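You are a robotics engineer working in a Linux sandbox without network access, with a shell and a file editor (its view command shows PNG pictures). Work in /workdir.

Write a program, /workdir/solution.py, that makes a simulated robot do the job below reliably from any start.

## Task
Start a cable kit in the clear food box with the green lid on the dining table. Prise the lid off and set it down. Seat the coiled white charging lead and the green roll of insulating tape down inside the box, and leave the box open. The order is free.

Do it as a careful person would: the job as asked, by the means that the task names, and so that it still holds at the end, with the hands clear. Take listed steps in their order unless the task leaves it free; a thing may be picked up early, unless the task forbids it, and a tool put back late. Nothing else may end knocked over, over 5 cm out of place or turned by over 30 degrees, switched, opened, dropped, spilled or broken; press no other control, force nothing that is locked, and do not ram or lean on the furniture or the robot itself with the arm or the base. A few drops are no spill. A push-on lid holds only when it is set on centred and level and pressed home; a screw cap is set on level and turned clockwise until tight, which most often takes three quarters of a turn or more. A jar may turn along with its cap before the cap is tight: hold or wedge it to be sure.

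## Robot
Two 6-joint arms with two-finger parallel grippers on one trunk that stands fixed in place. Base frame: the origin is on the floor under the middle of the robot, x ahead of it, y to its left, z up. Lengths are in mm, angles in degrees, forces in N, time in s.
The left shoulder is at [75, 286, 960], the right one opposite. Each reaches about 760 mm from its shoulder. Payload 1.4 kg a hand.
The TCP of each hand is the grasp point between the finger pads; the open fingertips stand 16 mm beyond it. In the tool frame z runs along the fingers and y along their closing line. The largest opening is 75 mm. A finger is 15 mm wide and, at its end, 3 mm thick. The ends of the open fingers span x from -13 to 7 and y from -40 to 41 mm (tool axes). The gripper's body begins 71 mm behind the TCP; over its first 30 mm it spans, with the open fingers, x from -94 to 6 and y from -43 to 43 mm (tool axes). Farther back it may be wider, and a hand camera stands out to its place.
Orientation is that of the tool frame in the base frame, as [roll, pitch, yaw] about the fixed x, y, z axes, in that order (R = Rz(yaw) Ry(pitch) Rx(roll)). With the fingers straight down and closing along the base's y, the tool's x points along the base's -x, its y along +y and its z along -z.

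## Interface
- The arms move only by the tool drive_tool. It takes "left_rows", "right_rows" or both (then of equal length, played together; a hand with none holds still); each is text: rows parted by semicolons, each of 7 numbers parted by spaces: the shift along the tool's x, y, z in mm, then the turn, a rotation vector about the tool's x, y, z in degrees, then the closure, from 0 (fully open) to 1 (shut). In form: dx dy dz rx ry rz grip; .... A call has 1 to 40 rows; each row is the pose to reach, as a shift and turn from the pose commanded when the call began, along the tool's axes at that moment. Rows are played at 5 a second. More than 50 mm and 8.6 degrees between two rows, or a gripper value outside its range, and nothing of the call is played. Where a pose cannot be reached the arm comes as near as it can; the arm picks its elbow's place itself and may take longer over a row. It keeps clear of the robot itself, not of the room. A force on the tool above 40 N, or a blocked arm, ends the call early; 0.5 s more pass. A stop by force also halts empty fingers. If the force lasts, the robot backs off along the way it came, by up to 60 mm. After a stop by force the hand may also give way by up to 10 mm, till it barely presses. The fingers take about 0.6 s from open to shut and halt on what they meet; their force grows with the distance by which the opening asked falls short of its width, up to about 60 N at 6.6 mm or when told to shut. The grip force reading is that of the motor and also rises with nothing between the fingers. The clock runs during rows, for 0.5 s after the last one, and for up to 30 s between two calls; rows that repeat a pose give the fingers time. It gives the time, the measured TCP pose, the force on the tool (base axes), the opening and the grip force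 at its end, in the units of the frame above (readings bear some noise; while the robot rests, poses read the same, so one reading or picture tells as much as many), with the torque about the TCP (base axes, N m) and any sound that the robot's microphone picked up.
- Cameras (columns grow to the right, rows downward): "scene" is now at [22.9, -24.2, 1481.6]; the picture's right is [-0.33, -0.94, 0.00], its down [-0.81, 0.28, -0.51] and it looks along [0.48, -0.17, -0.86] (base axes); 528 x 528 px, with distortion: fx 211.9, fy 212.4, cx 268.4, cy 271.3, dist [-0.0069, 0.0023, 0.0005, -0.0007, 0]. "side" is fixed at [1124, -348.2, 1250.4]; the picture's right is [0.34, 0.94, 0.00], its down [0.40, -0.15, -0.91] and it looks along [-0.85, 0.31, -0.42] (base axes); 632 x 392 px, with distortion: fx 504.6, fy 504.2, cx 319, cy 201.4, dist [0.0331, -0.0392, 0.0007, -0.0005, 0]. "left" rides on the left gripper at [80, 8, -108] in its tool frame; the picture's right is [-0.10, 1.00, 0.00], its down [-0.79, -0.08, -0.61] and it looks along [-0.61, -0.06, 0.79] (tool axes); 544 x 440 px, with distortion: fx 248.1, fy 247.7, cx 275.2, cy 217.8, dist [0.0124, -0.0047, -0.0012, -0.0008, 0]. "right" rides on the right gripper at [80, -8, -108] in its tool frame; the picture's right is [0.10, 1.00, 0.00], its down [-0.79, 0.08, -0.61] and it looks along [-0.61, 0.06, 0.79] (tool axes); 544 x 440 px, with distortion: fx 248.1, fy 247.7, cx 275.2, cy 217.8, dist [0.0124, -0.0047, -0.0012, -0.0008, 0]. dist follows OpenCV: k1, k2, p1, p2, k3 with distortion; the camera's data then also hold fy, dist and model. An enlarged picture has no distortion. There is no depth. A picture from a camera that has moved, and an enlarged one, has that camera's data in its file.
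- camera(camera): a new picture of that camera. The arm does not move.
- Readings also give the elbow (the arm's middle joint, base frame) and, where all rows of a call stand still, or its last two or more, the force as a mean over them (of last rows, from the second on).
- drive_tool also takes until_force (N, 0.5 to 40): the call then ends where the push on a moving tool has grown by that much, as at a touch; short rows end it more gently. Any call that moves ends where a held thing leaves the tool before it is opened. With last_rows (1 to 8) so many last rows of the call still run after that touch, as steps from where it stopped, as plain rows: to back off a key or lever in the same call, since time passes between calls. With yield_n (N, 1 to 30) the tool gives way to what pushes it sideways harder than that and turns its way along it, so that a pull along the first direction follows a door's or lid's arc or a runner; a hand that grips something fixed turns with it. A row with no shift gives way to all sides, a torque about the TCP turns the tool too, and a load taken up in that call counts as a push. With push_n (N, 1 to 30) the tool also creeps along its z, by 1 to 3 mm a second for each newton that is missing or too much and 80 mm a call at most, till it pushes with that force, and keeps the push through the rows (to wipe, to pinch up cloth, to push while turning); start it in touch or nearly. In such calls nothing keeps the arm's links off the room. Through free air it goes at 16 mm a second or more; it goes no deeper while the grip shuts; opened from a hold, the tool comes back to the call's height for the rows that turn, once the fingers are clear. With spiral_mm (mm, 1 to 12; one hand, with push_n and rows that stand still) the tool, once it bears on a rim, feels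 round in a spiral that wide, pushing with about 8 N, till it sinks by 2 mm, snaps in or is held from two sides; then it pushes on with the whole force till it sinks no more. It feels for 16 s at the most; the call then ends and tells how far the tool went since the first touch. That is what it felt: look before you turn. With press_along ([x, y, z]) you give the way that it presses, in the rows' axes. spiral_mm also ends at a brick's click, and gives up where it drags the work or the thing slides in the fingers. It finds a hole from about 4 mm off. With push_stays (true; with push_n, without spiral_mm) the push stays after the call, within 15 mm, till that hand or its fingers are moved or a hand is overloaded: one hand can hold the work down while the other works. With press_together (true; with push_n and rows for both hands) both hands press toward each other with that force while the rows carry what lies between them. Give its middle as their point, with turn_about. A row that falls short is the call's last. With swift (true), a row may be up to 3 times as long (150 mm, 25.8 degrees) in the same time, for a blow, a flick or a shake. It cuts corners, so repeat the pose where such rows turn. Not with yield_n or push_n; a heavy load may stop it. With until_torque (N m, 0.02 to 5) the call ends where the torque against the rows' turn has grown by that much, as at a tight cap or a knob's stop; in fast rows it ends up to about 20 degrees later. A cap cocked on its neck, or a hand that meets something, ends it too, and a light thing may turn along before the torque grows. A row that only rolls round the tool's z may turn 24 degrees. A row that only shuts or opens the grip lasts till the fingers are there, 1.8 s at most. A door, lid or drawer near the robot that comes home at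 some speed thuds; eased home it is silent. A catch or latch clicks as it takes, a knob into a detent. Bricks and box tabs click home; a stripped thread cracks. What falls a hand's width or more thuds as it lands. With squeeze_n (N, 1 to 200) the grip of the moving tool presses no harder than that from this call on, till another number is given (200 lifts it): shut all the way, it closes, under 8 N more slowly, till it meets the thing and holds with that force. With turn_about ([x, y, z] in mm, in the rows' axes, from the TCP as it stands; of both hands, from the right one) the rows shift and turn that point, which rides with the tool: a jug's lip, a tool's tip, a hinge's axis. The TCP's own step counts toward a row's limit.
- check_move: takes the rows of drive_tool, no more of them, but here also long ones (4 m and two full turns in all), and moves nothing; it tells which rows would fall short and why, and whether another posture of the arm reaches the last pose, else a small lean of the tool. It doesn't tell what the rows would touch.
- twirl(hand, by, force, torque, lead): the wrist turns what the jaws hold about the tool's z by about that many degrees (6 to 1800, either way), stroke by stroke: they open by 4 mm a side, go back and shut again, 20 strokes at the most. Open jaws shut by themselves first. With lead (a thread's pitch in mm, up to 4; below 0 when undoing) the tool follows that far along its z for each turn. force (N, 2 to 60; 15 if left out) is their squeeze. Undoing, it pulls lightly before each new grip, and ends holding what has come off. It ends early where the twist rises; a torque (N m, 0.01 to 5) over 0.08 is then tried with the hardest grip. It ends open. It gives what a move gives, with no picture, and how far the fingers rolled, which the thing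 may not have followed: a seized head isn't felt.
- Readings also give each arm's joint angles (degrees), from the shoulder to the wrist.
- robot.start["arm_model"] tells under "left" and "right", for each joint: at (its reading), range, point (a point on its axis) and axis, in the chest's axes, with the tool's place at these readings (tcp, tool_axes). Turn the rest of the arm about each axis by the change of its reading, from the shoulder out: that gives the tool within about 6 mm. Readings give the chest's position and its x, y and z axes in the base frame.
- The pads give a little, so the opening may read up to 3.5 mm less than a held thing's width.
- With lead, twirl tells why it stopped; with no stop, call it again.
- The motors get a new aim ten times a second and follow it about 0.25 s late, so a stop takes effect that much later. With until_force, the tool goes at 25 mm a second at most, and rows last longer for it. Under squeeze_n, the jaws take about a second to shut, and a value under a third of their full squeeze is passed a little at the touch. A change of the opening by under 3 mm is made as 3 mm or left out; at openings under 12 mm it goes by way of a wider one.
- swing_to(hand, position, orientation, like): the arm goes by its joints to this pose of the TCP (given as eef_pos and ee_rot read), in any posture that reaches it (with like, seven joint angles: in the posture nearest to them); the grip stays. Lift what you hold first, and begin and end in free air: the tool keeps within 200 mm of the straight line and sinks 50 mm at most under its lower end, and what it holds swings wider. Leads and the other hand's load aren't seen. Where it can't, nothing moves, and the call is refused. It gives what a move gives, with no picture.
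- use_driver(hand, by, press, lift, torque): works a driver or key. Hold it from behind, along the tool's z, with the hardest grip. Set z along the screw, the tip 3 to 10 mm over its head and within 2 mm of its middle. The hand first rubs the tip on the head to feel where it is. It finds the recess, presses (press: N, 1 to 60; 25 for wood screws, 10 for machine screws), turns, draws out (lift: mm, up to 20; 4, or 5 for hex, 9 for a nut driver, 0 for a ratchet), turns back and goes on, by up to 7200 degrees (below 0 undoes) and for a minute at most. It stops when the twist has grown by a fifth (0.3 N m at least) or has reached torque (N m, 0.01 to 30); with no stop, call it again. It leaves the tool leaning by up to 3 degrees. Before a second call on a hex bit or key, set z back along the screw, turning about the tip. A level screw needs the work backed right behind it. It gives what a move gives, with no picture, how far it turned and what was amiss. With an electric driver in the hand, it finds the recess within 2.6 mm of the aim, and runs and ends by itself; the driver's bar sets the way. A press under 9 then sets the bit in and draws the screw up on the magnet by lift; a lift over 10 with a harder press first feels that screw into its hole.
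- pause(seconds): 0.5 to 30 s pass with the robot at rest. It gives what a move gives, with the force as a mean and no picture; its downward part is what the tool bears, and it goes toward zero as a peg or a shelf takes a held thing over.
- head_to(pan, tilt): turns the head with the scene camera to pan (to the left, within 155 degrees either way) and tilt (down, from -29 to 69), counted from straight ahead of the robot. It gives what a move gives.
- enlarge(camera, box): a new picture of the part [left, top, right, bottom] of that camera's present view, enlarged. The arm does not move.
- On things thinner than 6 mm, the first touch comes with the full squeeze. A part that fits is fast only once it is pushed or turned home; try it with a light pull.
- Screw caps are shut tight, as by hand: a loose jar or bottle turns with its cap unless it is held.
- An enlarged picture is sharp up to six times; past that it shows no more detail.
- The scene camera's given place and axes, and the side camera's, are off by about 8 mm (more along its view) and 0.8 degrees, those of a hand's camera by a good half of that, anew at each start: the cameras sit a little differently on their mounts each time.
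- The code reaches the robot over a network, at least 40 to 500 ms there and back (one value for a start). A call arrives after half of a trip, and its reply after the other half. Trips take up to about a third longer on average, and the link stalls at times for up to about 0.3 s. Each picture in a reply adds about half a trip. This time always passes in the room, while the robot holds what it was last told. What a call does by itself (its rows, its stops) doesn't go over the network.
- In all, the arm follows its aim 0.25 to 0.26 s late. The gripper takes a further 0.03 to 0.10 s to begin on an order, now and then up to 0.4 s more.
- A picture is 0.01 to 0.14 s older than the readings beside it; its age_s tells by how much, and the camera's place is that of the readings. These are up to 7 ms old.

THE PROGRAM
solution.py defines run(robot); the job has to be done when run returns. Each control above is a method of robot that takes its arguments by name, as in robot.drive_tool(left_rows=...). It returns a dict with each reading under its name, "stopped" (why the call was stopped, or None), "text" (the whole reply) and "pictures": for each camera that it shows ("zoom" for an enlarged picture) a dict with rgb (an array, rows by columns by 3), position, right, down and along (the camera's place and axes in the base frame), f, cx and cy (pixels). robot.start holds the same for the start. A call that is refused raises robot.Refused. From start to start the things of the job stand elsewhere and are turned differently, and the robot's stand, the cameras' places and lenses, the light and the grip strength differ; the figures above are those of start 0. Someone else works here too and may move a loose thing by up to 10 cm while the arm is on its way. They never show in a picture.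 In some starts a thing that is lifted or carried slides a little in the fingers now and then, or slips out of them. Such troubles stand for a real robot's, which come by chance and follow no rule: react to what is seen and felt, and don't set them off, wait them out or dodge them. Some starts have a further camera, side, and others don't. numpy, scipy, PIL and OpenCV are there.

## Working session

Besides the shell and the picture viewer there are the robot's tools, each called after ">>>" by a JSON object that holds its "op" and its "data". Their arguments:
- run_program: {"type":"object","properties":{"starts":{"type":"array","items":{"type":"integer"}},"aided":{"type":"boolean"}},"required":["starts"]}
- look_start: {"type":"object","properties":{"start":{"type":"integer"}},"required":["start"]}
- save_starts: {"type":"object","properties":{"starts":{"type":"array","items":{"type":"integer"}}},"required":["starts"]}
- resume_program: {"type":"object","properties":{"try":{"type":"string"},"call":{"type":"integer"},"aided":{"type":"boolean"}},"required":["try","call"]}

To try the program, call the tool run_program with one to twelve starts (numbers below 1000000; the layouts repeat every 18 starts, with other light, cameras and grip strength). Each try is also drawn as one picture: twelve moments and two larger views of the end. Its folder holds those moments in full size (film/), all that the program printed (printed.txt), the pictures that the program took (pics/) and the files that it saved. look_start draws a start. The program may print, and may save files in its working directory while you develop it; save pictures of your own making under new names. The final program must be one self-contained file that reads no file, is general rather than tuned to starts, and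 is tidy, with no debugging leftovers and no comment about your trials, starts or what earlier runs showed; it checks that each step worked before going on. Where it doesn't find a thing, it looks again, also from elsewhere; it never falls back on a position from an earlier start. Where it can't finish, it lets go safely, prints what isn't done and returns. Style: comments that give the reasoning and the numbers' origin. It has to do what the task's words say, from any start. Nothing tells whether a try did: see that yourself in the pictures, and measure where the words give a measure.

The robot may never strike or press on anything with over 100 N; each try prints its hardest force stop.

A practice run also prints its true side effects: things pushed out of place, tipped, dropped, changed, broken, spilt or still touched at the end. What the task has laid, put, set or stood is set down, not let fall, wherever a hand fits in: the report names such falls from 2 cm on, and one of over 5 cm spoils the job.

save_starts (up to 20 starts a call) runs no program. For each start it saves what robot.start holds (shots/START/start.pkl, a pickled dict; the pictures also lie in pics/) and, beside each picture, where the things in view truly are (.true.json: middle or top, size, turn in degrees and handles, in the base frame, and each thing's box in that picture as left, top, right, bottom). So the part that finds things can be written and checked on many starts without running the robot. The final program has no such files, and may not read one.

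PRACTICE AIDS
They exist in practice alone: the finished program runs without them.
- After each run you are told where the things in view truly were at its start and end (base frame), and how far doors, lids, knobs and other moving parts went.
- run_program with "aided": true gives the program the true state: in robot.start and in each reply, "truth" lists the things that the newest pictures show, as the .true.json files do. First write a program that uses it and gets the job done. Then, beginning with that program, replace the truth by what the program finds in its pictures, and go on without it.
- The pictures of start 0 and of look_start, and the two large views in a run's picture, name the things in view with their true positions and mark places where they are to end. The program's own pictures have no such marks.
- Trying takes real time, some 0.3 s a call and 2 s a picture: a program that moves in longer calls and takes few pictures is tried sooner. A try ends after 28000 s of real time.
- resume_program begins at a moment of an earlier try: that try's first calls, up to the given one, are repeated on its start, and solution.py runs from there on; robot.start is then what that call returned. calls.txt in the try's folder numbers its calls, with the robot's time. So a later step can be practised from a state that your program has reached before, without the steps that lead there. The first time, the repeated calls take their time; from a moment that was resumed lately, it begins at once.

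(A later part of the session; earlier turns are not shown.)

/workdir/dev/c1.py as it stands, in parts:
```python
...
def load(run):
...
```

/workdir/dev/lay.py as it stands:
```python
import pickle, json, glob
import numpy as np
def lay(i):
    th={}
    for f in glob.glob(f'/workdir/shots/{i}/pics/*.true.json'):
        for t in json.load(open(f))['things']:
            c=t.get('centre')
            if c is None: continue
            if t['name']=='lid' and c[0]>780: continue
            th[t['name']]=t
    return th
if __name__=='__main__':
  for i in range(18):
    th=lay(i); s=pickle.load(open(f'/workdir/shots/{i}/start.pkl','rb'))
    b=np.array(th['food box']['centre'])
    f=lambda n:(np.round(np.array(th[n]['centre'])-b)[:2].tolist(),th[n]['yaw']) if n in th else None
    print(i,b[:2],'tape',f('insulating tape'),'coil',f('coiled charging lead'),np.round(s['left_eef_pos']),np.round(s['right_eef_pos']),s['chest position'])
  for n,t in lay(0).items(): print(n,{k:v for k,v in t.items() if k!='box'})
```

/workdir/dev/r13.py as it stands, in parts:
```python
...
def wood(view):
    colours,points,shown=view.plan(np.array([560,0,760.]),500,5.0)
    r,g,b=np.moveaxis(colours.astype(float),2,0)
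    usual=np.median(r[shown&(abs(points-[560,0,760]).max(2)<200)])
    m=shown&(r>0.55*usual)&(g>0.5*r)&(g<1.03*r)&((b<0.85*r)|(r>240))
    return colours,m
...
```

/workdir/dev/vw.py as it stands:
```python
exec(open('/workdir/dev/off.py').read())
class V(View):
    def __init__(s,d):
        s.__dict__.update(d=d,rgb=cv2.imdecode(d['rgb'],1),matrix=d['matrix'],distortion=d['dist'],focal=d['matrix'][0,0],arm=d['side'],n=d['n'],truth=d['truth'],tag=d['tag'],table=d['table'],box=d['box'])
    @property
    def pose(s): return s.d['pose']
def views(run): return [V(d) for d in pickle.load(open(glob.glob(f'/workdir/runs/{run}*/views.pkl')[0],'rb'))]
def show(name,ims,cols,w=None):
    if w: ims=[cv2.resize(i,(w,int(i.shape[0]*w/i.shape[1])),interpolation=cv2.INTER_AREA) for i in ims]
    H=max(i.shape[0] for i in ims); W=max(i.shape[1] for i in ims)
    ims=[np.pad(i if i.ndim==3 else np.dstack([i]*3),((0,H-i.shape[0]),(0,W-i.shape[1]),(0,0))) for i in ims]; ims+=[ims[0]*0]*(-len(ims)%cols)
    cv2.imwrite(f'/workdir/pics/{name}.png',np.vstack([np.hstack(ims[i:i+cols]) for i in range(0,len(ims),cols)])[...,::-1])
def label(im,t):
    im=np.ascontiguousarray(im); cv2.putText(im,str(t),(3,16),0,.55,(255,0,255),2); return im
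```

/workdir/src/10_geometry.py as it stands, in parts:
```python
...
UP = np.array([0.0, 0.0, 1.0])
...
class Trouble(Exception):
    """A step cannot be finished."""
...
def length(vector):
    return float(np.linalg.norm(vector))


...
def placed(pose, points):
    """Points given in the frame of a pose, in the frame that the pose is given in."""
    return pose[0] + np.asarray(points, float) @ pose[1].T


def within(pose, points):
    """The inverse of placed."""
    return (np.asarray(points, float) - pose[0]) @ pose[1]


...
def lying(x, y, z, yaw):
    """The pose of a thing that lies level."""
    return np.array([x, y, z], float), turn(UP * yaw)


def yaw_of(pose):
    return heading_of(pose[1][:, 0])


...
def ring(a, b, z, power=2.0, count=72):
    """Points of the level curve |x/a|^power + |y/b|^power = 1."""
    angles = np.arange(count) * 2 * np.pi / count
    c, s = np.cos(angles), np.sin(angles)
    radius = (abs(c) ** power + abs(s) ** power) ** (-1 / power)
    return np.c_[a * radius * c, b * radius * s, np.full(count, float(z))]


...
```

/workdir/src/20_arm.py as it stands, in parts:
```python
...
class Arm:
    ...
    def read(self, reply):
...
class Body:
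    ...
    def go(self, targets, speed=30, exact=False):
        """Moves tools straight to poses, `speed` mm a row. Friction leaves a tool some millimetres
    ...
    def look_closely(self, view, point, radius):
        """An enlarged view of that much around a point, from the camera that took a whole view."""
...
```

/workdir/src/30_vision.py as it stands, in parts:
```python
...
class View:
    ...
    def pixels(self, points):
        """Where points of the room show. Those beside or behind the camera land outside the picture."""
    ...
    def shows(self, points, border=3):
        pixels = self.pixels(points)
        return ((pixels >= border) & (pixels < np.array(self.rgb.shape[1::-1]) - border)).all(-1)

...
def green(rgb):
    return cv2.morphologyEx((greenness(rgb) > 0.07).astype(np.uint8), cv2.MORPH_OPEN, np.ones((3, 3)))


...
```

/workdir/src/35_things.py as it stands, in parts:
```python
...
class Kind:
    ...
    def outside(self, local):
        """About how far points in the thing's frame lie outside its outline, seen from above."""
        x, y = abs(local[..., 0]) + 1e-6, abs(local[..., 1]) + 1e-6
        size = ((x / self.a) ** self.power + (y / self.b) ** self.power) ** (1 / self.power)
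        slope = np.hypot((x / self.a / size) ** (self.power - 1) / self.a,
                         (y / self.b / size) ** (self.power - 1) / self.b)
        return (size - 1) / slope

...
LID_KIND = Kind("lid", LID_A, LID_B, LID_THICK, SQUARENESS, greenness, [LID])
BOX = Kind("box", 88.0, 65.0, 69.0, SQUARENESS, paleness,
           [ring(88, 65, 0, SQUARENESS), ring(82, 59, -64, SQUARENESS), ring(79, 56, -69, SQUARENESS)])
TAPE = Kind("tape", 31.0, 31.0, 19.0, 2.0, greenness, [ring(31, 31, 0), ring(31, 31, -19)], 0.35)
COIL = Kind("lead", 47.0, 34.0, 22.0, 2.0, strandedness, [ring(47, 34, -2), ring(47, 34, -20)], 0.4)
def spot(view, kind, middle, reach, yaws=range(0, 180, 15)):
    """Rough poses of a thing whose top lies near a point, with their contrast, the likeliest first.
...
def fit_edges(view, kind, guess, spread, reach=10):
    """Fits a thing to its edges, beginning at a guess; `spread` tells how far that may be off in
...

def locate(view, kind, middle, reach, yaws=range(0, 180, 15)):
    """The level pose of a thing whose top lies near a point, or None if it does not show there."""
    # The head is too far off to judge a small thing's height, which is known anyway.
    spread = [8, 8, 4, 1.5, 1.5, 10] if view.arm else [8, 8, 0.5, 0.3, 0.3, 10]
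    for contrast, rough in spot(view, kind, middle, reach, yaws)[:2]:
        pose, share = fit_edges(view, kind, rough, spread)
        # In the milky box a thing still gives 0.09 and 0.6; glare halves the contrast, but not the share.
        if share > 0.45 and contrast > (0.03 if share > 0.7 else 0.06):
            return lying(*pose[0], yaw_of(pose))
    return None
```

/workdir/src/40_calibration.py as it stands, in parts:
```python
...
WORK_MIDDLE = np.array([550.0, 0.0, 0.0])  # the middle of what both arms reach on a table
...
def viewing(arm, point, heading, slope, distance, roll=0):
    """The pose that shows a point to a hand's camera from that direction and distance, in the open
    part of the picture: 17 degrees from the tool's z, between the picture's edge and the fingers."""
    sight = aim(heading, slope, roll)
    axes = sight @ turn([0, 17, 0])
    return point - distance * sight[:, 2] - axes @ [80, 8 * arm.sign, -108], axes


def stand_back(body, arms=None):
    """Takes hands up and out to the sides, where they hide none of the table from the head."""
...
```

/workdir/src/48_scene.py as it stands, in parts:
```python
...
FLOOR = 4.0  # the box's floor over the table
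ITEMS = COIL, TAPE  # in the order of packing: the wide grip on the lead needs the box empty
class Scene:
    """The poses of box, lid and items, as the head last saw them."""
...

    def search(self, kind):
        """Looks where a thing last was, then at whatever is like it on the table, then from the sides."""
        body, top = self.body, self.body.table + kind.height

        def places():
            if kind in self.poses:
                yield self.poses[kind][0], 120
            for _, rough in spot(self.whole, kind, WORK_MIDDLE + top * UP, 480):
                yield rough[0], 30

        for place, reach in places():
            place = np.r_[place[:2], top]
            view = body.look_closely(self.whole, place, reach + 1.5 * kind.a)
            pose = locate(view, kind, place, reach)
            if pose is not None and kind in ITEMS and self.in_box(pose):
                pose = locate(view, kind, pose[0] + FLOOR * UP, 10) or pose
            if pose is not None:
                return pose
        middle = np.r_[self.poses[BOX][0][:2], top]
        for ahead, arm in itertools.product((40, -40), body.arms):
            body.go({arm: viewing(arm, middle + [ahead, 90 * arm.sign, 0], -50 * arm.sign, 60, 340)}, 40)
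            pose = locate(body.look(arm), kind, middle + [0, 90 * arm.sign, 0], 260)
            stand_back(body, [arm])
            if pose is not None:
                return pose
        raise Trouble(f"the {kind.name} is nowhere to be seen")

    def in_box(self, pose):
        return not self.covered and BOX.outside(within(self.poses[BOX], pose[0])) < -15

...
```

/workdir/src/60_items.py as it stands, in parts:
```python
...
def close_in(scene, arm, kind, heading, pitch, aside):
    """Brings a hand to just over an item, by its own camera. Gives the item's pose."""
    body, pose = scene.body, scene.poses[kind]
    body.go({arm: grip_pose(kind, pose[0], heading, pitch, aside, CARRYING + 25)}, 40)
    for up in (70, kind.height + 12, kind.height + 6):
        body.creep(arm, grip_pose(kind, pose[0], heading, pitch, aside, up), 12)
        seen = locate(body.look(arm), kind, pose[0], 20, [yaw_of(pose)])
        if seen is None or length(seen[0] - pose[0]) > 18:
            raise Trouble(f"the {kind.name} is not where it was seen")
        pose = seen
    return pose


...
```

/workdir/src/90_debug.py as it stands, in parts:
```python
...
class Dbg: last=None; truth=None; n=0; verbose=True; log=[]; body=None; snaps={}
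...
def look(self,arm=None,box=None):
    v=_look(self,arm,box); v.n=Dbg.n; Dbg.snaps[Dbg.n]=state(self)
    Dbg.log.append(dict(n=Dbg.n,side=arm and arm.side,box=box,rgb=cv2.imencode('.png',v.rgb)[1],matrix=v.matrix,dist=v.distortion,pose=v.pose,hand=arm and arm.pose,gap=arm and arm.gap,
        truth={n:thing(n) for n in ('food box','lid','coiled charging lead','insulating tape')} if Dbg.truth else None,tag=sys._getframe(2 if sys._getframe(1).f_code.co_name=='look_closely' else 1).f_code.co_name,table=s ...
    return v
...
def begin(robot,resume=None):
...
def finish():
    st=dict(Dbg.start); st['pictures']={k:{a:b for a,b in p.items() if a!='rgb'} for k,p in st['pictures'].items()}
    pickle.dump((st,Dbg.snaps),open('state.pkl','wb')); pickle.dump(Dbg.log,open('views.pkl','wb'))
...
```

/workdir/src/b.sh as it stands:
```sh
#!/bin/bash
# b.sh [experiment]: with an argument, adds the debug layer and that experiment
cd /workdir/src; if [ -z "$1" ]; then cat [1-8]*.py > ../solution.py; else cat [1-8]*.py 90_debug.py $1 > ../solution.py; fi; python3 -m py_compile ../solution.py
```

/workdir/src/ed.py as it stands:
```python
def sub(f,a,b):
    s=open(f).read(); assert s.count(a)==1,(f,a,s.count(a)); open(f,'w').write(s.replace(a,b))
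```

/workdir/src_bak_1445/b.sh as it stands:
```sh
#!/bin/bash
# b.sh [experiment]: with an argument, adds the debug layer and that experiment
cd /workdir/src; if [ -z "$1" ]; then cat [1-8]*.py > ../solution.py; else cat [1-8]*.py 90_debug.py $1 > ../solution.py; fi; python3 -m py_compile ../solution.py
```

View /workdir/pics/t.png

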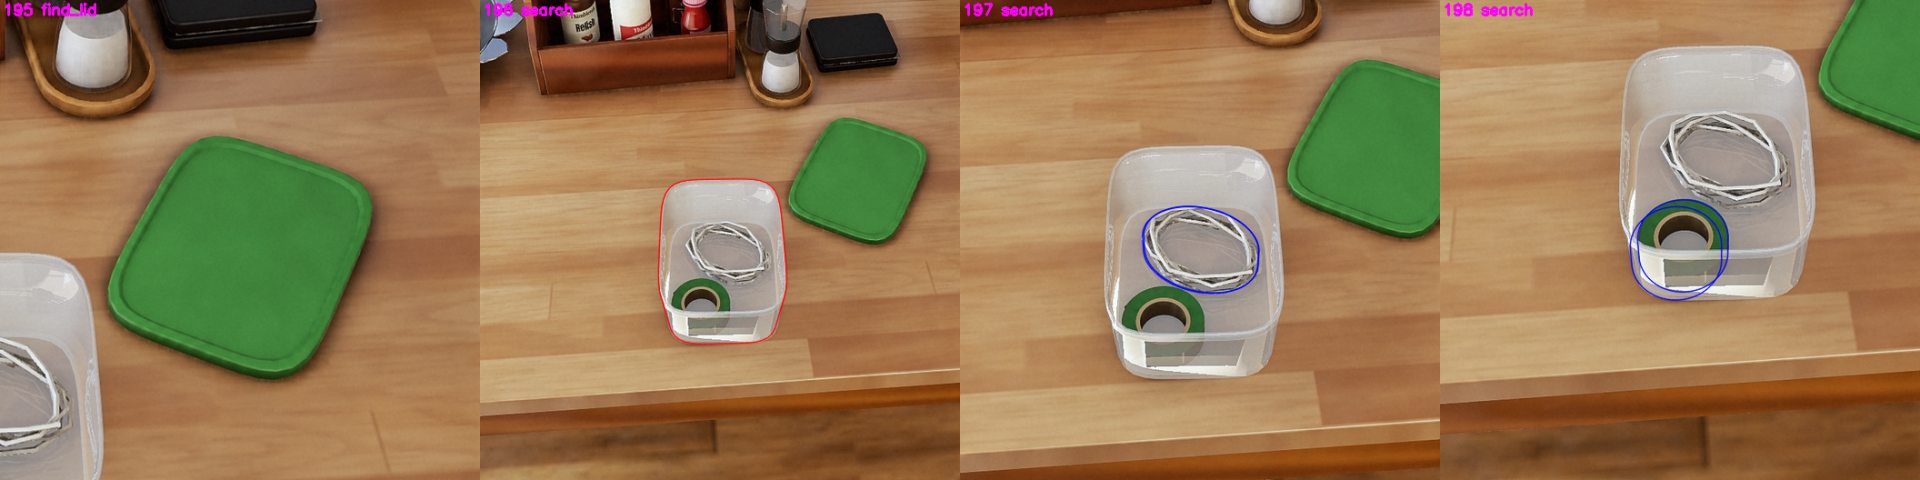

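View /workdir/pics/t2.png

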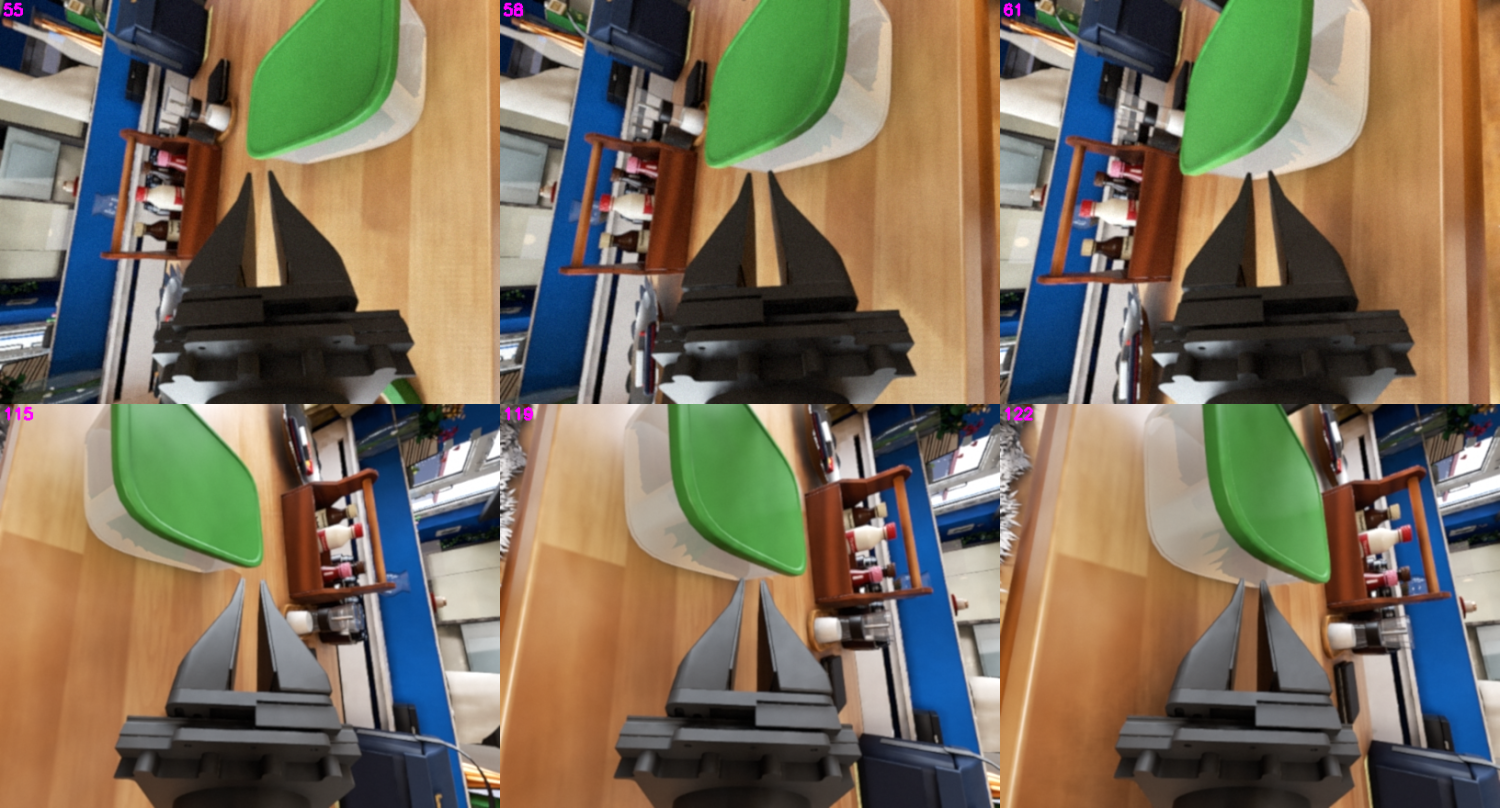

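```bash
cd /workdir/runs; grep -l -i "left the tool\|not in the hand\|thud" */printed.txt; grep -h -i "left the tool\|not in the hand\|thud" 05*/printed.txt 06*/printed.txt | cut -c1-200 | head -30; cd ../dev; python3 lay.py
```

```text
024_start3/printed.txt
056_start17/printed.txt
061_start17/printed.txt
[89] l [676.7 193.6 786.6] F[ 2  0 -1] g0 stopped in row 10 (left hand): the held thing left the tool; the commanded pose is now the measured one  lid [691, 186, 808] y18 t142
[202] r [ 499.2 -273.   876.6] F[0 0 1] g0 stopped in row 12 (right hand): the held thing left the tool; the commanded pose is now the measured one  box [523, -215, 817] y-23 t27 | lid [529, -200, 848
0 [530. -50.] tape ([0.0, 157.0], -125.0) coil ([-6.0, -269.0], -144.0) [ 264.   66. 1021.] [ 296. -161. 1024.] [-0.0, -0.1, 960.1]
1 [530.   0.] tape ([33.0, 191.0], -39.0) coil ([59.0, -289.0], 52.0) [ 253.  101. 1021.] [ 303. -142. 1021.] [-0.0, 0.1, 960.0]
2 [480. -50.] tape ([88.0, 214.0], 135.0) coil ([114.0, -241.0], 135.0) [ 265.   66. 1022.] [ 303. -141. 1020.] [-0.1, 0.1, 960.1]
3 [530. -50.] tape ([49.0, 126.0], 140.0) coil ([-59.0, -231.0], -86.0) [ 266.   65. 1021.] [ 295. -156. 1020.] [-0.1, -0.0, 960.0]
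4 [530.  50.] tape ([-30.0, 202.0], -52.0) coil ([117.0, -281.0], -40.0) [ 287.  173. 1020.] [ 259.  -88. 1021.] [0.0, -0.3, 960.1]
5 [530.  50.] tape ([-25.0, 149.0], 36.0) coil ([-18.0, -132.0], 33.0) [ 301.  141. 1021.] [ 258.  -87. 1021.] [-0.1, 0.1, 960.0]
6 [530.  50.] tape ([-48.0, 137.0], -99.0) coil ([4.0, -151.0], 180.0) [ 287.  172. 1021.] [ 260.  -81. 1021.] [-0.2, -0.1, 960.0]
7 [480.  50.] tape ([21.0, 241.0], 7.0) coil ([60.0, -181.0], 87.0) [ 273.  192. 1020.] [ 263.  -70. 1020.] [-0.0, 0.1, 959.9]
8 [480. -50.] tape ([12.0, 189.0], -121.0) coil ([111.0, -157.0], -133.0) [ 258.   90. 1021.] [ 284. -176. 1021.] [-0.1, 0.1, 960.0]
9 [480.  50.] tape ([-62.0, 296.0], -42.0) coil ([134.0, -207.0], -96.0) [ 298.  151. 1021.] [ 262.  -75. 1021.] [-0.1, -0.1, 959.9]
10 [530.   0.] tape ([-76.0, 127.0], -132.0) coil ([-51.0, -248.0], -130.0) [ 257.   93. 1021.] [ 254. -102. 1020.] [-0.0, 0.1, 959.9]
11 [480.   0.] tape ([-95.0, 220.0], 174.0) coil ([-31.0, -195.0], 92.0) [ 247.  111. 1022.] [ 255.  -98. 1020.] [0.2, -0.1, 959.8]
12 [530. -50.] tape ([92.0, 156.0], 129.0) coil ([-85.0, -182.0], -52.0) [ 254.  102. 1020.] [ 288. -168. 1020.] [-0.1, 0.2, 959.8]
13 [530. -50.] tape ([35.0, 221.0], -175.0) coil ([76.0, -129.0], -2.0) [ 251.  111. 1020.] [ 299. -148. 1020.] [-0.0, 0.1, 960.0]
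14 [480.  50.] tape ([-88.0, 150.0], 81.0) coil ([65.0, -156.0], 52.0) [ 282.  180. 1020.] [ 264.  -67. 1021.] [-0.2, 0.0, 960.1]
15 [580. -50.] tape ([51.0, 142.0], 151.0) coil ([90.0, -206.0], -110.0) [ 260.   78. 1021.] [ 249. -109. 1021.] [0.0, 0.1, 960.1]
16 [580. -50.] tape ([89.0, 172.0], 103.0) coil ([11.0, -311.0], 162.0) [ 267.   61. 1021.] [ 276. -188. 1020.] [0.1, 0.0, 959.9]
17 [530.   0.] tape ([-7.0, 185.0], -114.0) coil ([169.0, -151.0], 129.0) [ 303.  138. 1021.] [ 253.  -99. 1020.] [-0.0, -0.0, 960.1]
food box {'name': 'food box', 'centre': [530.0, -50.0, 795.0], 'size': [176.0, 130.0, 69.0], 'yaw': 0.0, 'tilt': 0, 'foot_top_z': [760.0, 829.0]}
coiled charging lead {'name': 'coiled charging lead', 'centre': [524.0, -319.0, 771.0], 'size': [68.0, 65.0, 22.0], 'yaw': -144.0, 'tilt': 0, 'foot_top_z': [760.0, 782.0]}
insulating tape {'name': 'insulating tape', 'centre': [530.0, 107.0, 769.0], 'size': [62.0, 62.0, 19.0], 'yaw': -125.0, 'tilt': 0, 'foot_top_z': [760.0, 779.0]}
lid {'name': 'lid', 'centre': [530.0, -50.0, 828.0], 'size': [187.0, 138.0, 10.0], 'yaw': 0.0, 'tilt': 0, 'foot_top_z': [823.0, 833.0]}
```

```bash
cd /workdir/src; cat > x28.py <<'E'
def run(robot):
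    body=begin(robot); Dbg.verbose=None
    try:
        stand_back(body); whole=body.look(); body.table=764
        for kind in (COIL,TAPE,BOX):
            top=body.table+kind.height; o=[]
            for c,rough in spot(whole,kind,WORK_MIDDLE+top*UP,480):
                place=rough[0]; view=body.look_closely(whole,place,30+1.5*kind.a)
                s=f'{place[:2].round()} c{c:.2f}'
                for c2,r2 in spot(view,kind,place,30)[:2]:
                    p,sh=fit_edges(view,kind,r2,[8,8,.5,.3,.3,10]); s+=f' [{c2:.2f} {sh:.2f}{" FOUND" if sh>.45 and c2>(.03 if sh>.7 else .06) else ""}]'
                o.append(s)
            print(kind.name,' | '.join(o))
    finally: finish()
E
./b.sh x28.py
```

```text
(no output)
```

>>> {"op": "run_program", "data": {"starts": [7,8,9,11,14,16,17,20], "aided": true}}

```text
start 7: the program ran to its end; ended at 21 s after 14 calls; force stops 0; side effects: none; picture: runs/065_start7/film.png
truly, at the start (base frame, mm): food box middle [480.0, 50.0, 795.0], turned 0.0 degrees; coiled charging lead middle [540.0, -131.0, 771.0], turned 87.0 degrees; food box top [480.0, 50.0, 764.0], turned 0.0 degrees; insulating tape middle [501.0, 291.0, 769.0], turned 7.0 degrees; lid middle [480.0, 50.0, 828.0], turned 0.0 degrees
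truly, at the end (base frame, mm): food box middle [480.0, 50.0, 795.0], turned 0.0 degrees; coiled charging lead middle [540.0, -131.0, 771.0], turned 87.0 degrees; food box top [480.0, 50.0, 764.0], turned 0.0 degrees; insulating tape middle [501.0, 291.0, 769.0], turned 7.0 degrees; lid middle [480.0, 50.0, 828.0], turned 0.0 degrees
box [480, 50, 795] y0 t0 | lid [480, 50, 828] y0 t0 | coil [540, -131, 771] y87 t0 | tape [501, 291, 769] y7 t0
lead [ 553. -123.] c0.11 [0.19 0.72 FOUND] | [973. 447.] c0.02 | [916. 396.] c0.02 [0.02 0.45] [0.02 0.18] | [979. 252.] c0.02
tape [506. 301.] c0.19 [0.47 1.00 FOUND] | [ 533. -122.] c0.10 [0.14 0.61 FOUND] [0.12 0.50 FOUND] | [932. 181.] c0.06 [0.08 0.42] [0.03 0.38] | [ 557. -131.] c0.06 [0.14 0.63 FOUND] [0.12 0.57 FOUND]
box [ 129. -477.] c0.09 [0.09 0.16] | [1001.  239.] c0.08 [0.08 0.38] | [125. 479.] c0.08 [0.09 0.33] | [1013.   31.] c0.08 [0.09 0.39]

start 8: the program ran to its end; ended at 15 s after 14 calls; force stops 0; side effects: none; picture: runs/065_start8/film.png
truly, at the start (base frame, mm): food box middle [480.0, -50.0, 795.0], turned 0.0 degrees; coiled charging lead middle [591.0, -207.0, 771.0], turned -133.0 degrees; insulating tape middle [492.0, 139.0, 769.0], turned -121.0 degrees; lid middle [480.0, -50.0, 828.0], turned 0.0 degrees
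truly, at the end (base frame, mm): food box middle [480.0, -50.0, 795.0], turned 0.0 degrees; coiled charging lead middle [591.0, -207.0, 771.0], turned -133.0 degrees; insulating tape middle [492.0, 139.0, 769.0], turned -121.0 degrees; lid middle [480.0, -50.0, 828.0], turned 0.0 degrees
box [480, -50, 795] y0 t0 | lid [480, -50, 828] y0 t0 | coil [591, -207, 771] y-133 t0 | tape [492, 139, 769] y-121 t0
lead [ 595. -210.] c0.09 [0.19 0.92 FOUND] | [982. 408.] c0.03 | [979. 135.] c0.03 [0.02 0.33] | [853. 480.] c0.03 [0.02 0.19]
tape [500. 136.] c0.22 [0.47 0.99 FOUND] | [ 590. -197.] c0.09 [0.15 0.61 FOUND] [0.11 0.56 FOUND] | [944.  64.] c0.09 [0.17 0.46 FOUND] | [ 608. -221.] c0.07 [0.14 0.59 FOUND] [0.11 0.57 FOUND]
box [165. 435.] c0.12 [0.10 0.39] | [1005.   11.] c0.09 [0.07 0.30] | [953.  19.] c0.08 [0.08 0.26] | [969. 107.] c0.08 [0.09 0.37] [0.06 0.37]

start 9: the program ran to its end; ended at 16 s after 14 calls; force stops 0; side effects: none; picture: runs/065_start9/film.png
truly, at the start (base frame, mm): food box middle [480.0, 50.0, 795.0], turned 0.0 degrees; coiled charging lead middle [614.0, -157.0, 771.0], turned -96.0 degrees; insulating tape middle [418.0, 346.0, 769.0], turned -42.0 degrees; lid middle [480.0, 50.0, 828.0], turned 0.0 degrees
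truly, at the end (base frame, mm): food box middle [480.0, 50.0, 795.0], turned 0.0 degrees; coiled charging lead middle [614.0, -157.0, 771.0], turned -96.0 degrees; food box top [480.0, 50.0, 764.0], turned 0.0 degrees; insulating tape middle [418.0, 346.0, 769.0], turned -42.0 degrees; lid middle [480.0, 50.0, 828.0], turned 0.0 degrees
box [480, 50, 795] y0 t0 | lid [480, 50, 828] y0 t0 | coil [614, -157, 771] y-96 t0 | tape [418, 346, 769] y-42 t0
lead [ 613. -144.] c0.06 [0.19 0.74 FOUND] | [910. 393.] c0.03 [0.02 0.29] | [952. 348.] c0.02 | [943. 183.] c0.02 [0.02 0.25]
tape [413. 352.] c0.20 [0.37 0.98 FOUND] | [920. 175.] c0.09 [0.15 0.42] | [ 596. -146.] c0.06 [0.12 0.42] [0.08 0.34] | [ 617. -149.] c0.05 [0.11 0.43] [0.09 0.35]
box [989. 127.] c0.09 [0.08 0.27] [0.06 0.42] | [957. 211.] c0.08 [0.07 0.31] | [953.  23.] c0.07 [0.09 0.38] | [929. 135.] c0.07 [0.08 0.23] [0.04 0.25]

start 11: the program ran to its end; ended at 15 s after 14 calls; force stops 0; side effects: none; picture: runs/065_start11/film.png
truly, at the start (base frame, mm): food box middle [480.0, 0.0, 795.0], turned 0.0 degrees; coiled charging lead middle [449.0, -195.0, 771.0], turned 92.0 degrees; insulating tape middle [385.0, 220.0, 769.0], turned 174.0 degrees; lid middle [480.0, 0.0, 828.0], turned 0.0 degrees
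truly, at the end (base frame, mm): food box middle [480.0, 0.0, 795.0], turned 0.0 degrees; coiled charging lead middle [449.0, -195.0, 771.0], turned 92.0 degrees; food box top [480.0, 0.0, 764.0], turned 0.0 degrees; insulating tape middle [385.0, 220.0, 769.0], turned 174.0 degrees
box [480, 0, 795] y0 t0 | lid [480, 0, 828] y0 t0 | coil [449, -195, 771] y92 t0 | tape [385, 220, 769] y174 t0
lead [ 439. -201.] c0.08 [0.18 0.88 FOUND] | [850. 438.] c0.02 [0.02 0.41] | [958. 168.] c0.02 | [913. 417.] c0.02 [0.03 0.35]
tape [368. 214.] c0.08 [0.32 0.84 FOUND] | [ 419. -200.] c0.08 [0.20 0.57 FOUND] [0.11 0.48 FOUND] | [905. 106.] c0.07 [0.16 0.42] [0.02 0.26] | [1022.   25.] c0.04 [0.05 0.39] [0.03 0.42]
box [405. 447.] c0.11 [0.08 0.28] | [133. 431.] c0.11 [0.10 0.32] [0.10 0.19] | [945. 159.] c0.09 [0.09 0.34] | [981. 311.] c0.08 [0.09 0.25] [0.09 0.28]

start 14: the program ran to its end; ended at 18 s after 14 calls; force stops 0; side effects: none; picture: runs/065_start14/film.png
truly, at the start (base frame, mm): food box middle [480.0, 50.0, 795.0], turned 0.0 degrees; coiled charging lead middle [545.0, -106.0, 771.0], turned 52.0 degrees; insulating tape middle [392.0, 200.0, 769.0], turned 81.0 degrees; lid middle [480.0, 50.0, 828.0], turned 0.0 degrees
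truly, at the end (base frame, mm): food box middle [480.0, 50.0, 795.0], turned 0.0 degrees; coiled charging lead middle [545.0, -106.0, 771.0], turned 52.0 degrees; insulating tape middle [392.0, 200.0, 769.0], turned 81.0 degrees; lid middle [480.0, 50.0, 828.0], turned 0.0 degrees
box [480, 50, 795] y0 t0 | lid [480, 50, 828] y0 t0 | coil [545, -106, 771] y52 t0 | tape [392, 200, 769] y81 t0
lead [541. -96.] c0.05 [0.18 0.73 FOUND] | [955. 192.] c0.02 [0.02 0.26] | [187. 471.] c0.02 [0.02 0.33] | [922. 402.] c0.02
tape [398. 208.] c0.23 [0.46 0.99 FOUND] | [542. -89.] c0.09 [0.14 0.56 FOUND] [0.13 0.49 FOUND] | [ 554. -107.] c0.07 [0.14 0.57 FOUND] [0.12 0.47 FOUND] | [929. 181.] c0.05 [0.08 0.42] [0.03 0.37]
box [149. 479.] c0.09 [0.10 0.26] | [989. 131.] c0.09 [0.08 0.38] | [ 129. -477.] c0.08 [0.10 0.25] | [1009.   39.] c0.08 [0.10 0.42] [0.07 0.34]

start 16: the program ran to its end; ended at 17 s after 14 calls; force stops 0; side effects: none; picture: runs/065_start16/film.png
truly, at the start (base frame, mm): food box middle [580.0, -50.0, 795.0], turned 0.0 degrees; coiled charging lead middle [591.0, -361.0, 771.0], turned 162.0 degrees; food box top [580.0, -50.0, 764.0], turned 0.0 degrees; insulating tape middle [669.0, 122.0, 769.0], turned 103.0 degrees; lid middle [580.0, -50.0, 828.0], turned 0.0 degrees
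truly, at the end (base frame, mm): food box middle [580.0, -50.0, 795.0], turned 0.0 degrees; coiled charging lead middle [591.0, -361.0, 771.0], turned 162.0 degrees; food box top [580.0, -50.0, 764.0], turned 0.0 degrees; insulating tape middle [669.0, 122.0, 769.0], turned 103.0 degrees
box [580, -50, 795] y0 t0 | lid [580, -50, 828] y0 t0 | coil [591, -361, 771] y162 t0 | tape [669, 122, 769] y103 t0
lead [ 592. -378.] c0.05 [0.17 0.77 FOUND] | [226.  45.] c0.02 | [1018.  261.] c0.02 [0.02 0.31] | [1030.  402.] c0.02 [0.03 0.40] [0.02 0.41]
tape [680. 106.] c0.16 [0.43 1.00 FOUND] | [ 584. -389.] c0.05 [0.12 0.48 FOUND] [0.08 0.50 FOUND] | [ 590. -362.] c0.04 [0.12 0.50 FOUND] [0.08 0.53 FOUND] | [953. 460.] c0.02
box [261. 431.] c0.11 [0.11 0.40] [0.10 0.46 FOUND] | [ 101. -469.] c0.10 [0.09 0.26] | [261. 163.] c0.08 [0.04 0.19] | [257.  75.] c0.07 [0.07 0.36]

start 17: the program ran to its end; ended at 19 s after 13 calls; force stops 0; side effects: none; picture: runs/065_start17/film.png
truly, at the start (base frame, mm): food box middle [530.0, 0.0, 795.0], turned 0.0 degrees; coiled charging lead middle [699.0, -151.0, 771.0], turned 129.0 degrees; food box top [530.0, 0.0, 764.0], turned 0.0 degrees; insulating tape middle [523.0, 185.0, 769.0], turned -114.0 degrees; lid middle [530.0, 0.0, 828.0], turned 0.0 degrees
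truly, at the end (base frame, mm): food box middle [530.0, 0.0, 795.0], turned 0.0 degrees; coiled charging lead middle [699.0, -151.0, 771.0], turned 129.0 degrees; food box top [530.0, 0.0, 764.0], turned 0.0 degrees; insulating tape middle [523.0, 185.0, 769.0], turned -114.0 degrees
box [530, 0, 795] y0 t0 | lid [530, 0, 828] y0 t0 | coil [699, -151, 771] y129 t0 | tape [523, 185, 769] y-114 t0
lead [ 682. -141.] c0.10 [0.16 0.79 FOUND] | [931. 471.] c0.03 [0.02 0.34] [0.02 0.30] | [211. 144.] c0.02 | [892. 372.] c0.02
tape [512. 190.] c0.17 [0.50 0.98 FOUND] | [ 677. -155.] c0.07 [0.13 0.42] [0.12 0.49 FOUND] | [956. 127.] c0.04 [0.09 0.31] [0.07 0.18]
box [189. 479.] c0.08 [0.08 0.35] | [973.  83.] c0.08 [0.07 0.42] | [1021.  183.] c0.08 [0.08 0.42] | [129. 467.] c0.07 [0.08 0.21]

start 20: the program ran to its end; ended at 15 s after 14 calls; force stops 0; side effects: none; picture: runs/065_start20/film.png
truly, at the start (base frame, mm): food box middle [480.0, -50.0, 795.0], turned 0.0 degrees; coiled charging lead middle [594.0, -291.0, 771.0], turned 135.0 degrees; insulating tape middle [568.0, 164.0, 769.0], turned 135.0 degrees; lid middle [480.0, -50.0, 828.0], turned 0.0 degrees
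truly, at the end (base frame, mm): food box middle [480.0, -50.0, 795.0], turned 0.0 degrees; coiled charging lead middle [594.0, -291.0, 771.0], turned 135.0 degrees; food box top [480.0, -50.0, 764.0], turned 0.0 degrees; insulating tape middle [568.0, 164.0, 769.0], turned 135.0 degrees; lid middle [480.0, -50.0, 828.0], turned 0.0 degrees
box [480, -50, 795] y0 t0 | lid [480, -50, 828] y0 t0 | coil [594, -291, 771] y135 t0 | tape [568, 164, 769] y135 t0
lead [ 598. -279.] c0.08 [0.16 0.76 FOUND] | [922. 423.] c0.03 | [994. 411.] c0.02 | [955.  72.] c0.02
tape [578. 169.] c0.21 [0.44 0.98 FOUND] | [ 584. -293.] c0.08 [0.12 0.48 FOUND] [0.11 0.51 FOUND] | [935.  67.] c0.06 [0.14 0.38] | [ 599. -269.] c0.05 [0.13 0.54 FOUND] [0.12 0.49 FOUND]
box [169. 451.] c0.17 [0.11 0.18] | [845. 363.] c0.09 [0.04 0.20] [0.02 0.17] | [ 133. -473.] c0.09 [0.09 0.28] | [997.  15.] c0.08 [0.07 0.38]
```

```bash
cd /workdir/dev; cat > g1.py <<'E'
exec(open('/workdir/dev/r11.py').read().split("if __name__")[0])
import os
for d in sorted(glob.glob('/workdir/runs/05[4-9]*')+glob.glob('/workdir/runs/06[0-4]*')):
    if not os.path.exists(d+'/scenes.pkl'): continue
    fits=pickle.load(open(d+'/scenes.pkl','rb'))[1]; vs={v.n:v for v in views(os.path.basename(d))}; o=[]
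    for n,k,g,p,s in fits:
        if k=='tape' and n in vs:
            v=vs[n]; pts=placed(p,ring(25,25,0)); pts=pts[v.shows(pts)]
            if not len(pts): continue
            c,r=v.pixels(pts).astype(int).T; f=green(v.rgb)[r,c].mean()
            if f<.8 or s<.7: o.append(f'{n}{v.tag[0]} s{s:.2f} g{f:.2f}')
    print(os.path.basename(d),' | '.join(o))
E
python3 g1.py
```

```text
056_start0 184s s0.60 g0.58 | 184s s0.57 g0.58
056_start15 
056_start17 
056_start5 312s s0.59 g0.61 | 312s s0.57 g0.60
061_start17 
061_start37 155h s0.89 g0.76 | 177s s0.61 g0.68 | 177s s0.59 g0.68
061_start38 175s s0.56 g0.68 | 175s s0.55 g0.67
061_start39 174s s0.50 g0.22 | 174s s0.50 g0.24
061_start40 174s s0.57 g0.61 | 174s s0.55 g0.61
061_start42 187s s0.61 g0.62 | 187s s0.61 g0.61
064_start43 175s s0.57 g0.68 | 175s s0.56 g0.67
064_start44 152h s0.64 g0.86 | 172s s0.68 g0.68 | 172s s0.66 g0.68
064_start45 176s s0.60 g0.67 | 176s s0.59 g0.65
064_start46 190s s0.56 g0.61 | 190s s0.53 g0.61
064_start47 255s s0.66 g0.74 | 255s s0.60 g0.74
064_start48 198s s0.52 g0.62 | 198s s0.44 g0.25
```

```bash
cd /workdir/src; python3 - <<'E'
from ed import sub
s=open('35_things.py').read()
a=s.index('def locate(')
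s=s[:a]+'''def locate(view, kind, middle, reach, yaws=range(0, 180, 15)):
    """The level poses at which a thing shows near a point, the likeliest first, each with the part
    of its outline that agrees."""
    # The head is too far off to judge a small thing's height, which is known anyway.
    spread = [8, 8, 4, 1.5, 1.5, 10] if view.arm else [8, 8, 0.5, 0.3, 0.3, 10]
    for contrast, rough in spot(view, kind, middle, reach, yaws)[:3]:
        pose, share = fit_edges(view, kind, rough, spread)
        # In the milky box a thing still gives 0.09 and 0.5. Glare halves the contrast, not the share.
        if share > 0.45 and contrast > (0.03 if share > 0.7 else 0.06):
            yield lying(*pose[0], yaw_of(pose)), share


def shows_green(view, tape):
    """Whether the tape's wall is green at this pose; anything white is also greener than wood."""
    points = placed(tape, ring(25, 25, 0))
    columns, rows = view.pixels(points[view.shows(points)]).astype(int).T
    return green(view.rgb)[rows, columns].sum() > len(points) / 5


'''
open('35_things.py','w').write(s)
s=open('48_scene.py').read()
a=s.index('    def search('); b=s.index('    def in_box(')
s=s[:a]+'''    def views_for(self, kind):
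        """Views that may show a thing, each with a place and how far around that to search: where
        it last was, then whatever is like it on the table, and at last the table from the sides."""
        body, top = self.body, self.body.table + kind.height
        if kind in self.poses:
            place = np.r_[self.poses[kind][0][:2], top]
            yield body.look_closely(self.whole, place, 120 + 1.5 * kind.a), place, 120
        for _, (place, _) in spot(self.whole, kind, WORK_MIDDLE + top * UP, 480):
            yield body.look_closely(self.whole, place, 30 + 1.5 * kind.a), place, 30
        for (ahead, aside), arm in itertools.product(((0, 20), (80, 160), (-60, 160)), body.arms):
            place = np.r_[self.poses[BOX][0][:2] + [ahead, aside * arm.sign], top]
            body.go({arm: viewing(arm, place, -50 * arm.sign, 60, 320)}, 40)
            view = body.look(arm)
            stand_back(body, [arm])
            yield view, place, 200

    def search(self, kind):
        for view, place, reach in self.views_for(kind):
            for pose, share in locate(view, kind, place, reach):
                # Other things on the table match half an outline at best. So does an item behind the
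                # box's wall, and a weak match counts there and where the thing is expected.
                expected = kind in self.poses and length(pose[0] - self.poses[kind][0]) < 60
                if (share > 0.6 or expected or self.in_box(pose)) and (kind is not TAPE or shows_green(view, pose)):
                    if kind in ITEMS and self.in_box(pose):
                        return next(locate(view, kind, pose[0] + FLOOR * UP, 10), [pose])[0]
                    return pose
        raise Trouble(f"the {kind.name} is nowhere to be seen")

'''+s[b:]
open('48_scene.py','w').write(s)
sub('60_items.py','''        seen = locate(body.look(arm), kind, pose[0], 20, [yaw_of(pose)])
''','''        seen = next(locate(body.look(arm), kind, pose[0], 20, [yaw_of(pose)]), [None])[0]
''')
E
cat > ../dev/g2.py <<'E'
exec(open('/workdir/dev/r11.py').read().split("if __name__")[0])
import os
# false finds inside the box, from the head's views of the box
for d in sorted(glob.glob('/workdir/runs/06[14]*')):
    sc=pickle.load(open(d+'/scenes.pkl','rb'))[0]; vs=views(os.path.basename(d)); o=[]
    for n,st in sc.items():
        if st['covered']: continue
        box=st['poses']['box']
        cand=[v for v in vs if n-4<v.n<=n and v.tag=='search']
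        for v in cand:
          if not v.shows(placed(box,BOX.shape)).all(): continue
          for k in (COIL,TAPE):
            for p,s in locate(v,k,np.r_[box[0][:2],v.table+k.height],90):
                if BOX.outside(within(box,p[0]))<-15 and (k is COIL or shows_green(v,p)):
                    e=length((p[0]-st['poses'][k.name][0])[:2])
                    o.append(f'{v.n} {k.name} s{s:.2f} e{e:.0f}'+(' FALSE' if e>15 else ''))
    print(os.path.basename(d),' | '.join(o))
E
cd ../dev; time python3 g2.py
```

```text
061_start17 
061_start37 137 lead s0.61 e5 | 138 lead s0.65 e3 | 175 lead s0.51 e3 | 175 tape s0.57 e3 | 176 lead s0.62 e3 | 176 tape s0.59 e3 | 177 lead s0.58 e4 | 177 tape s0.62 e3
061_start38 135 lead s0.75 e3 | 136 lead s0.71 e3 | 173 lead s0.68 e2 | 173 tape s0.53 e3 | 174 lead s0.61 e3 | 174 tape s0.46 e5 | 175 lead s0.68 e2 | 175 tape s0.54 e3
061_start39 132 lead s0.57 e3 | 133 lead s0.66 e3 | 172 lead s0.58 e3 | 172 tape s0.49 e2 | 173 lead s0.60 e3 | 173 tape s0.47 e3 | 174 lead s0.57 e3 | 174 tape s0.49 e2
061_start40 136 lead s0.68 e3 | 137 lead s0.65 e3 | 172 lead s0.52 e3 | 172 tape s0.56 e2 | 173 lead s0.59 e3 | 173 tape s0.56 e3 | 174 lead s0.59 e5 | 174 tape s0.57 e3
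061_start42 151 lead s0.81 e3 | 152 lead s0.84 e3 | 185 lead s0.73 e3 | 185 tape s0.59 e3 | 186 lead s0.72 e3 | 186 tape s0.62 e3 | 187 lead s0.79 e3 | 187 tape s0.61 e3
064_start43 137 lead s0.63 e2 | 138 lead s0.71 e3 | 173 lead s0.63 e2 | 173 tape s0.55 e2 | 174 lead s0.66 e3 | 174 tape s0.59 e3 | 175 lead s0.67 e3 | 175 tape s0.57 e3
064_start44 133 lead s0.78 e4 | 134 lead s0.75 e3 | 170 lead s0.57 e3 | 170 tape s0.55 e2 | 171 lead s0.59 e3 | 171 tape s0.64 e3 | 172 lead s0.62 e3 | 172 tape s0.68 e3
064_start45 137 lead s0.78 e4 | 138 lead s0.62 e5 | 174 lead s0.55 e3 | 174 tape s0.56 e2 | 175 lead s0.57 e4 | 175 tape s0.61 e3 | 176 lead s0.58 e4 | 176 tape s0.61 e3
064_start46 151 lead s0.74 e3 | 152 lead s0.73 e3 | 188 lead s0.68 e3 | 188 tape s0.53 e3 | 189 lead s0.71 e3 | 189 tape s0.54 e3 | 190 lead s0.70 e3 | 190 tape s0.56 e3
064_start47 216 lead s0.74 e2 | 217 lead s0.68 e3 | 253 lead s0.72 e3 | 253 tape s0.58 e3 | 254 lead s0.72 e3 | 254 tape s0.65 e3 | 255 lead s0.61 e4 | 255 tape s0.65 e3
064_start48 155 lead s0.56 e3 | 156 lead s0.62 e3 | 196 lead s0.55 e3 | 197 lead s0.54 e3 | 198 lead s0.58 e3
real	1m32.170s
user	1m31.455s
sys	0m0.613s
```

```bash
cd /workdir/src; cat > x29.py <<'E'
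RES=('064_start48',191)
def run(robot):
    body=begin(robot,RES); Dbg.verbose=None
    st=pickle.load(open(f'/workdir/runs/{RES[0]}/scenes.pkl','rb'))[0][198]
    sc=Scene(body,st['poses']['lid']); sc.poses={k:st['poses'][k.name] for k in (LID_KIND,BOX,COIL,TAPE)}; sc.sealed=sc.covered=False
    try:
        stand_back(body); sc.whole=body.look()
        for view,place,reach in sc.views_for(TAPE):
            o=[]
            for k in (TAPE,COIL,BOX):
                if view.arm or k is TAPE:
                    t=time.process_time()
                    o+=[f'{k.name} {p[0].round()} {yaw_of(p):.0f} s{s:.2f}'+(f' g{shows_green(view,p)}' if k is TAPE else '') for p,s in locate(view,k,np.r_[place[:2],body.table+k.height],reach)]+['%.1fs'%(time.process_time()-t)]
            print(view.n,view.arm and view.arm.side,place.round(),' | '.join(o))
    finally: finish()
E
./b.sh x29.py
```

```text
(no output)
```

>>> {"op": "resume_program", "data": {"try": "064_start48", "call": 191, "aided": true}}

```text
start 48: the program ran to its end; ended at 345 s after 25 calls; force stops 0; side effects: none; picture: runs/066_start48/film.png
truly, at the start (base frame, mm): food box middle [530.0, -50.0, 795.0], turned 0.0 degrees; coiled charging lead middle [445.0, -232.0, 771.0], turned -52.0 degrees; insulating tape middle [622.0, 106.0, 769.0], turned 129.0 degrees; lid middle [530.0, -50.0, 828.0], turned 0.0 degrees
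truly, at the end (base frame, mm): food box middle [538.0, -41.0, 795.0], turned -3.0 degrees; coiled charging lead middle [563.0, -50.0, 775.0], turned -31.0 degrees; food box top [538.0, -41.0, 764.0], turned -3.0 degrees; insulating tape middle [494.0, -15.0, 773.0], turned 151.0 degrees; lid middle [672.0, -220.0, 765.0], turned -30.0 degrees
truly, parts that move: salt mill top turns from 0 (shut) to 360 (open) degrees: 0 at the start, 0 to 0 on the way, 0 at the end; pepper mill top turns from 0 (shut) to 360 (open) degrees: 0 at the start, 0 to 0 on the way, 0 at the end; wallet flap turns from 0 (shut) to 175 (open) degrees: -0 at the start, -0 to -0 on the way, -0 at the end
box [538, -41, 795] y-3 t0 | lid [672, -220, 765] y-30 t0 | coil [563, -50, 775] y-31 t0 | tape [494, -15, 773] y151 t0
195 None [507. -16. 779.] tape [507. -16. 779.] -0 s0.52 gTrue | 0.2s
196 None [509. -17. 779.] 0.2s
197 None [1001.   61.  779.] 0.2s
198 None [1025.  100.  779.] 0.0s
200 left [548. -22. 779.] 0.4s | lead [577. -58. 781.] 52 s0.57 | 1.6s | box [548. -44. 830.] -4 s0.95 | 1.0s
203 right [548. -62. 779.] tape [507.  -7. 774.] 0 s0.87 gTrue | 0.2s | lead [576. -42. 781.] 55 s0.56 | 1.0s | box [548. -42. 830.] -3 s0.98 | 0.6s
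206 left [628. 118. 779.] 0.3s | 1.9s | 1.4s
209 right [ 628. -202.  779.] tape [507.   2. 772.] -0 s0.61 gTrue | 0.4s | 1.9s | 1.4s
212 left [488. 118. 779.] 0.3s | 1.4s | box [550. -46. 826.] 167 s0.52 | 1.4s
215 right [ 488. -202.  779.] tape [509.  -4. 774.] 1 s0.57 gTrue | 0.3s | 1.8s | 1.4s
```

```bash
cd /workdir/dev; python3 - <<'E'
exec(open('/workdir/dev/r11.py').read().split("if __name__")[0])
ims=[label(v.rgb.copy(),v.n) for v in views('066_start48') if v.arm]
show('t2',ims,3,500)
E
cat ../src/70_run.py
```

```text
# ---------------------------------------------------------------- the job

MOST_STEPS = 24  # five steps do it if all goes well
MOST_REPEATS = 6  # of one and the same trouble


def work_on_seal(scene, tries):
    """Prises the lid, or first slides away what lies in the spreader's way."""
    body, lid = scene.body, scene.poses[LID_KIND]
    items = scene.others(BOX, LID_KIND)
    ways = spreading_ways(body, lid)
    if not ways:
        raise Trouble("the box is out of reach")
    # A way that has failed gives place to the next, and the flatter slant is the surer one.
    way = min(ways, key=lambda way: 3 * tries[way] + SLANTS.index(way[1]) + 2 * (room_for(ways[way], items) < 10))
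    for kind, pose in items.items():
        if kind.room(pose, ways[way]) < 10:
            return move_aside(scene, kind, lambda pose: kind.room(pose, ways[way]) > 15)
    tries[way] += 1
    popped = prise(body, lid, *way)
    # After every third silent go, a lift shows whether the seal has given all the same.
    scene.sealed = not popped and sum(tries[way] for way in ways) % 3 > 0
    if not popped:
        raise Trouble("the lid's seal has not given")


def work_on_lid(scene, tries):
    """Takes the lid off. The fingers may wedge a loose lid once; if it sticks twice, the seal holds."""
    try:
        take_lid_off(scene)
    except Stuck:
        tries["stuck"] += 1
        scene.sealed = tries["stuck"] % 2 == 0
        raise


def left_to_do(scene):
    jobs = ["take the lid off"] if scene is None or scene.covered else []
    return jobs + [f"seat the {kind.name}" for kind in ITEMS if scene is None or not scene.holds(kind)]


def run(robot):
    body, scene, tries = Body(robot), None, collections.Counter()
    for _ in range(MOST_STEPS):
        try:
            if scene is None:
                scene = Scene(body, calibrate(body))
            # Every step begins with a new look, which is also the check of the step before it.
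            scene.survey()
            if not left_to_do(scene):
                print("The lid is off, and the lead and the tape lie in the open box.")
                return
            if not scene.covered:
                work_on_item(scene, next(kind for kind in ITEMS if not scene.holds(kind)), tries)
            elif scene.sealed:
                work_on_seal(scene, tries)
            else:
                work_on_lid(scene, tries)
        except (Trouble, robot.Refused) as trouble:
            print(f"Trouble: {trouble}.")
            tries[str(trouble)] += 1
            if tries[str(trouble)] == MOST_REPEATS:
                break
    print("Not done:", ", ".join(left_to_do(scene)))
```

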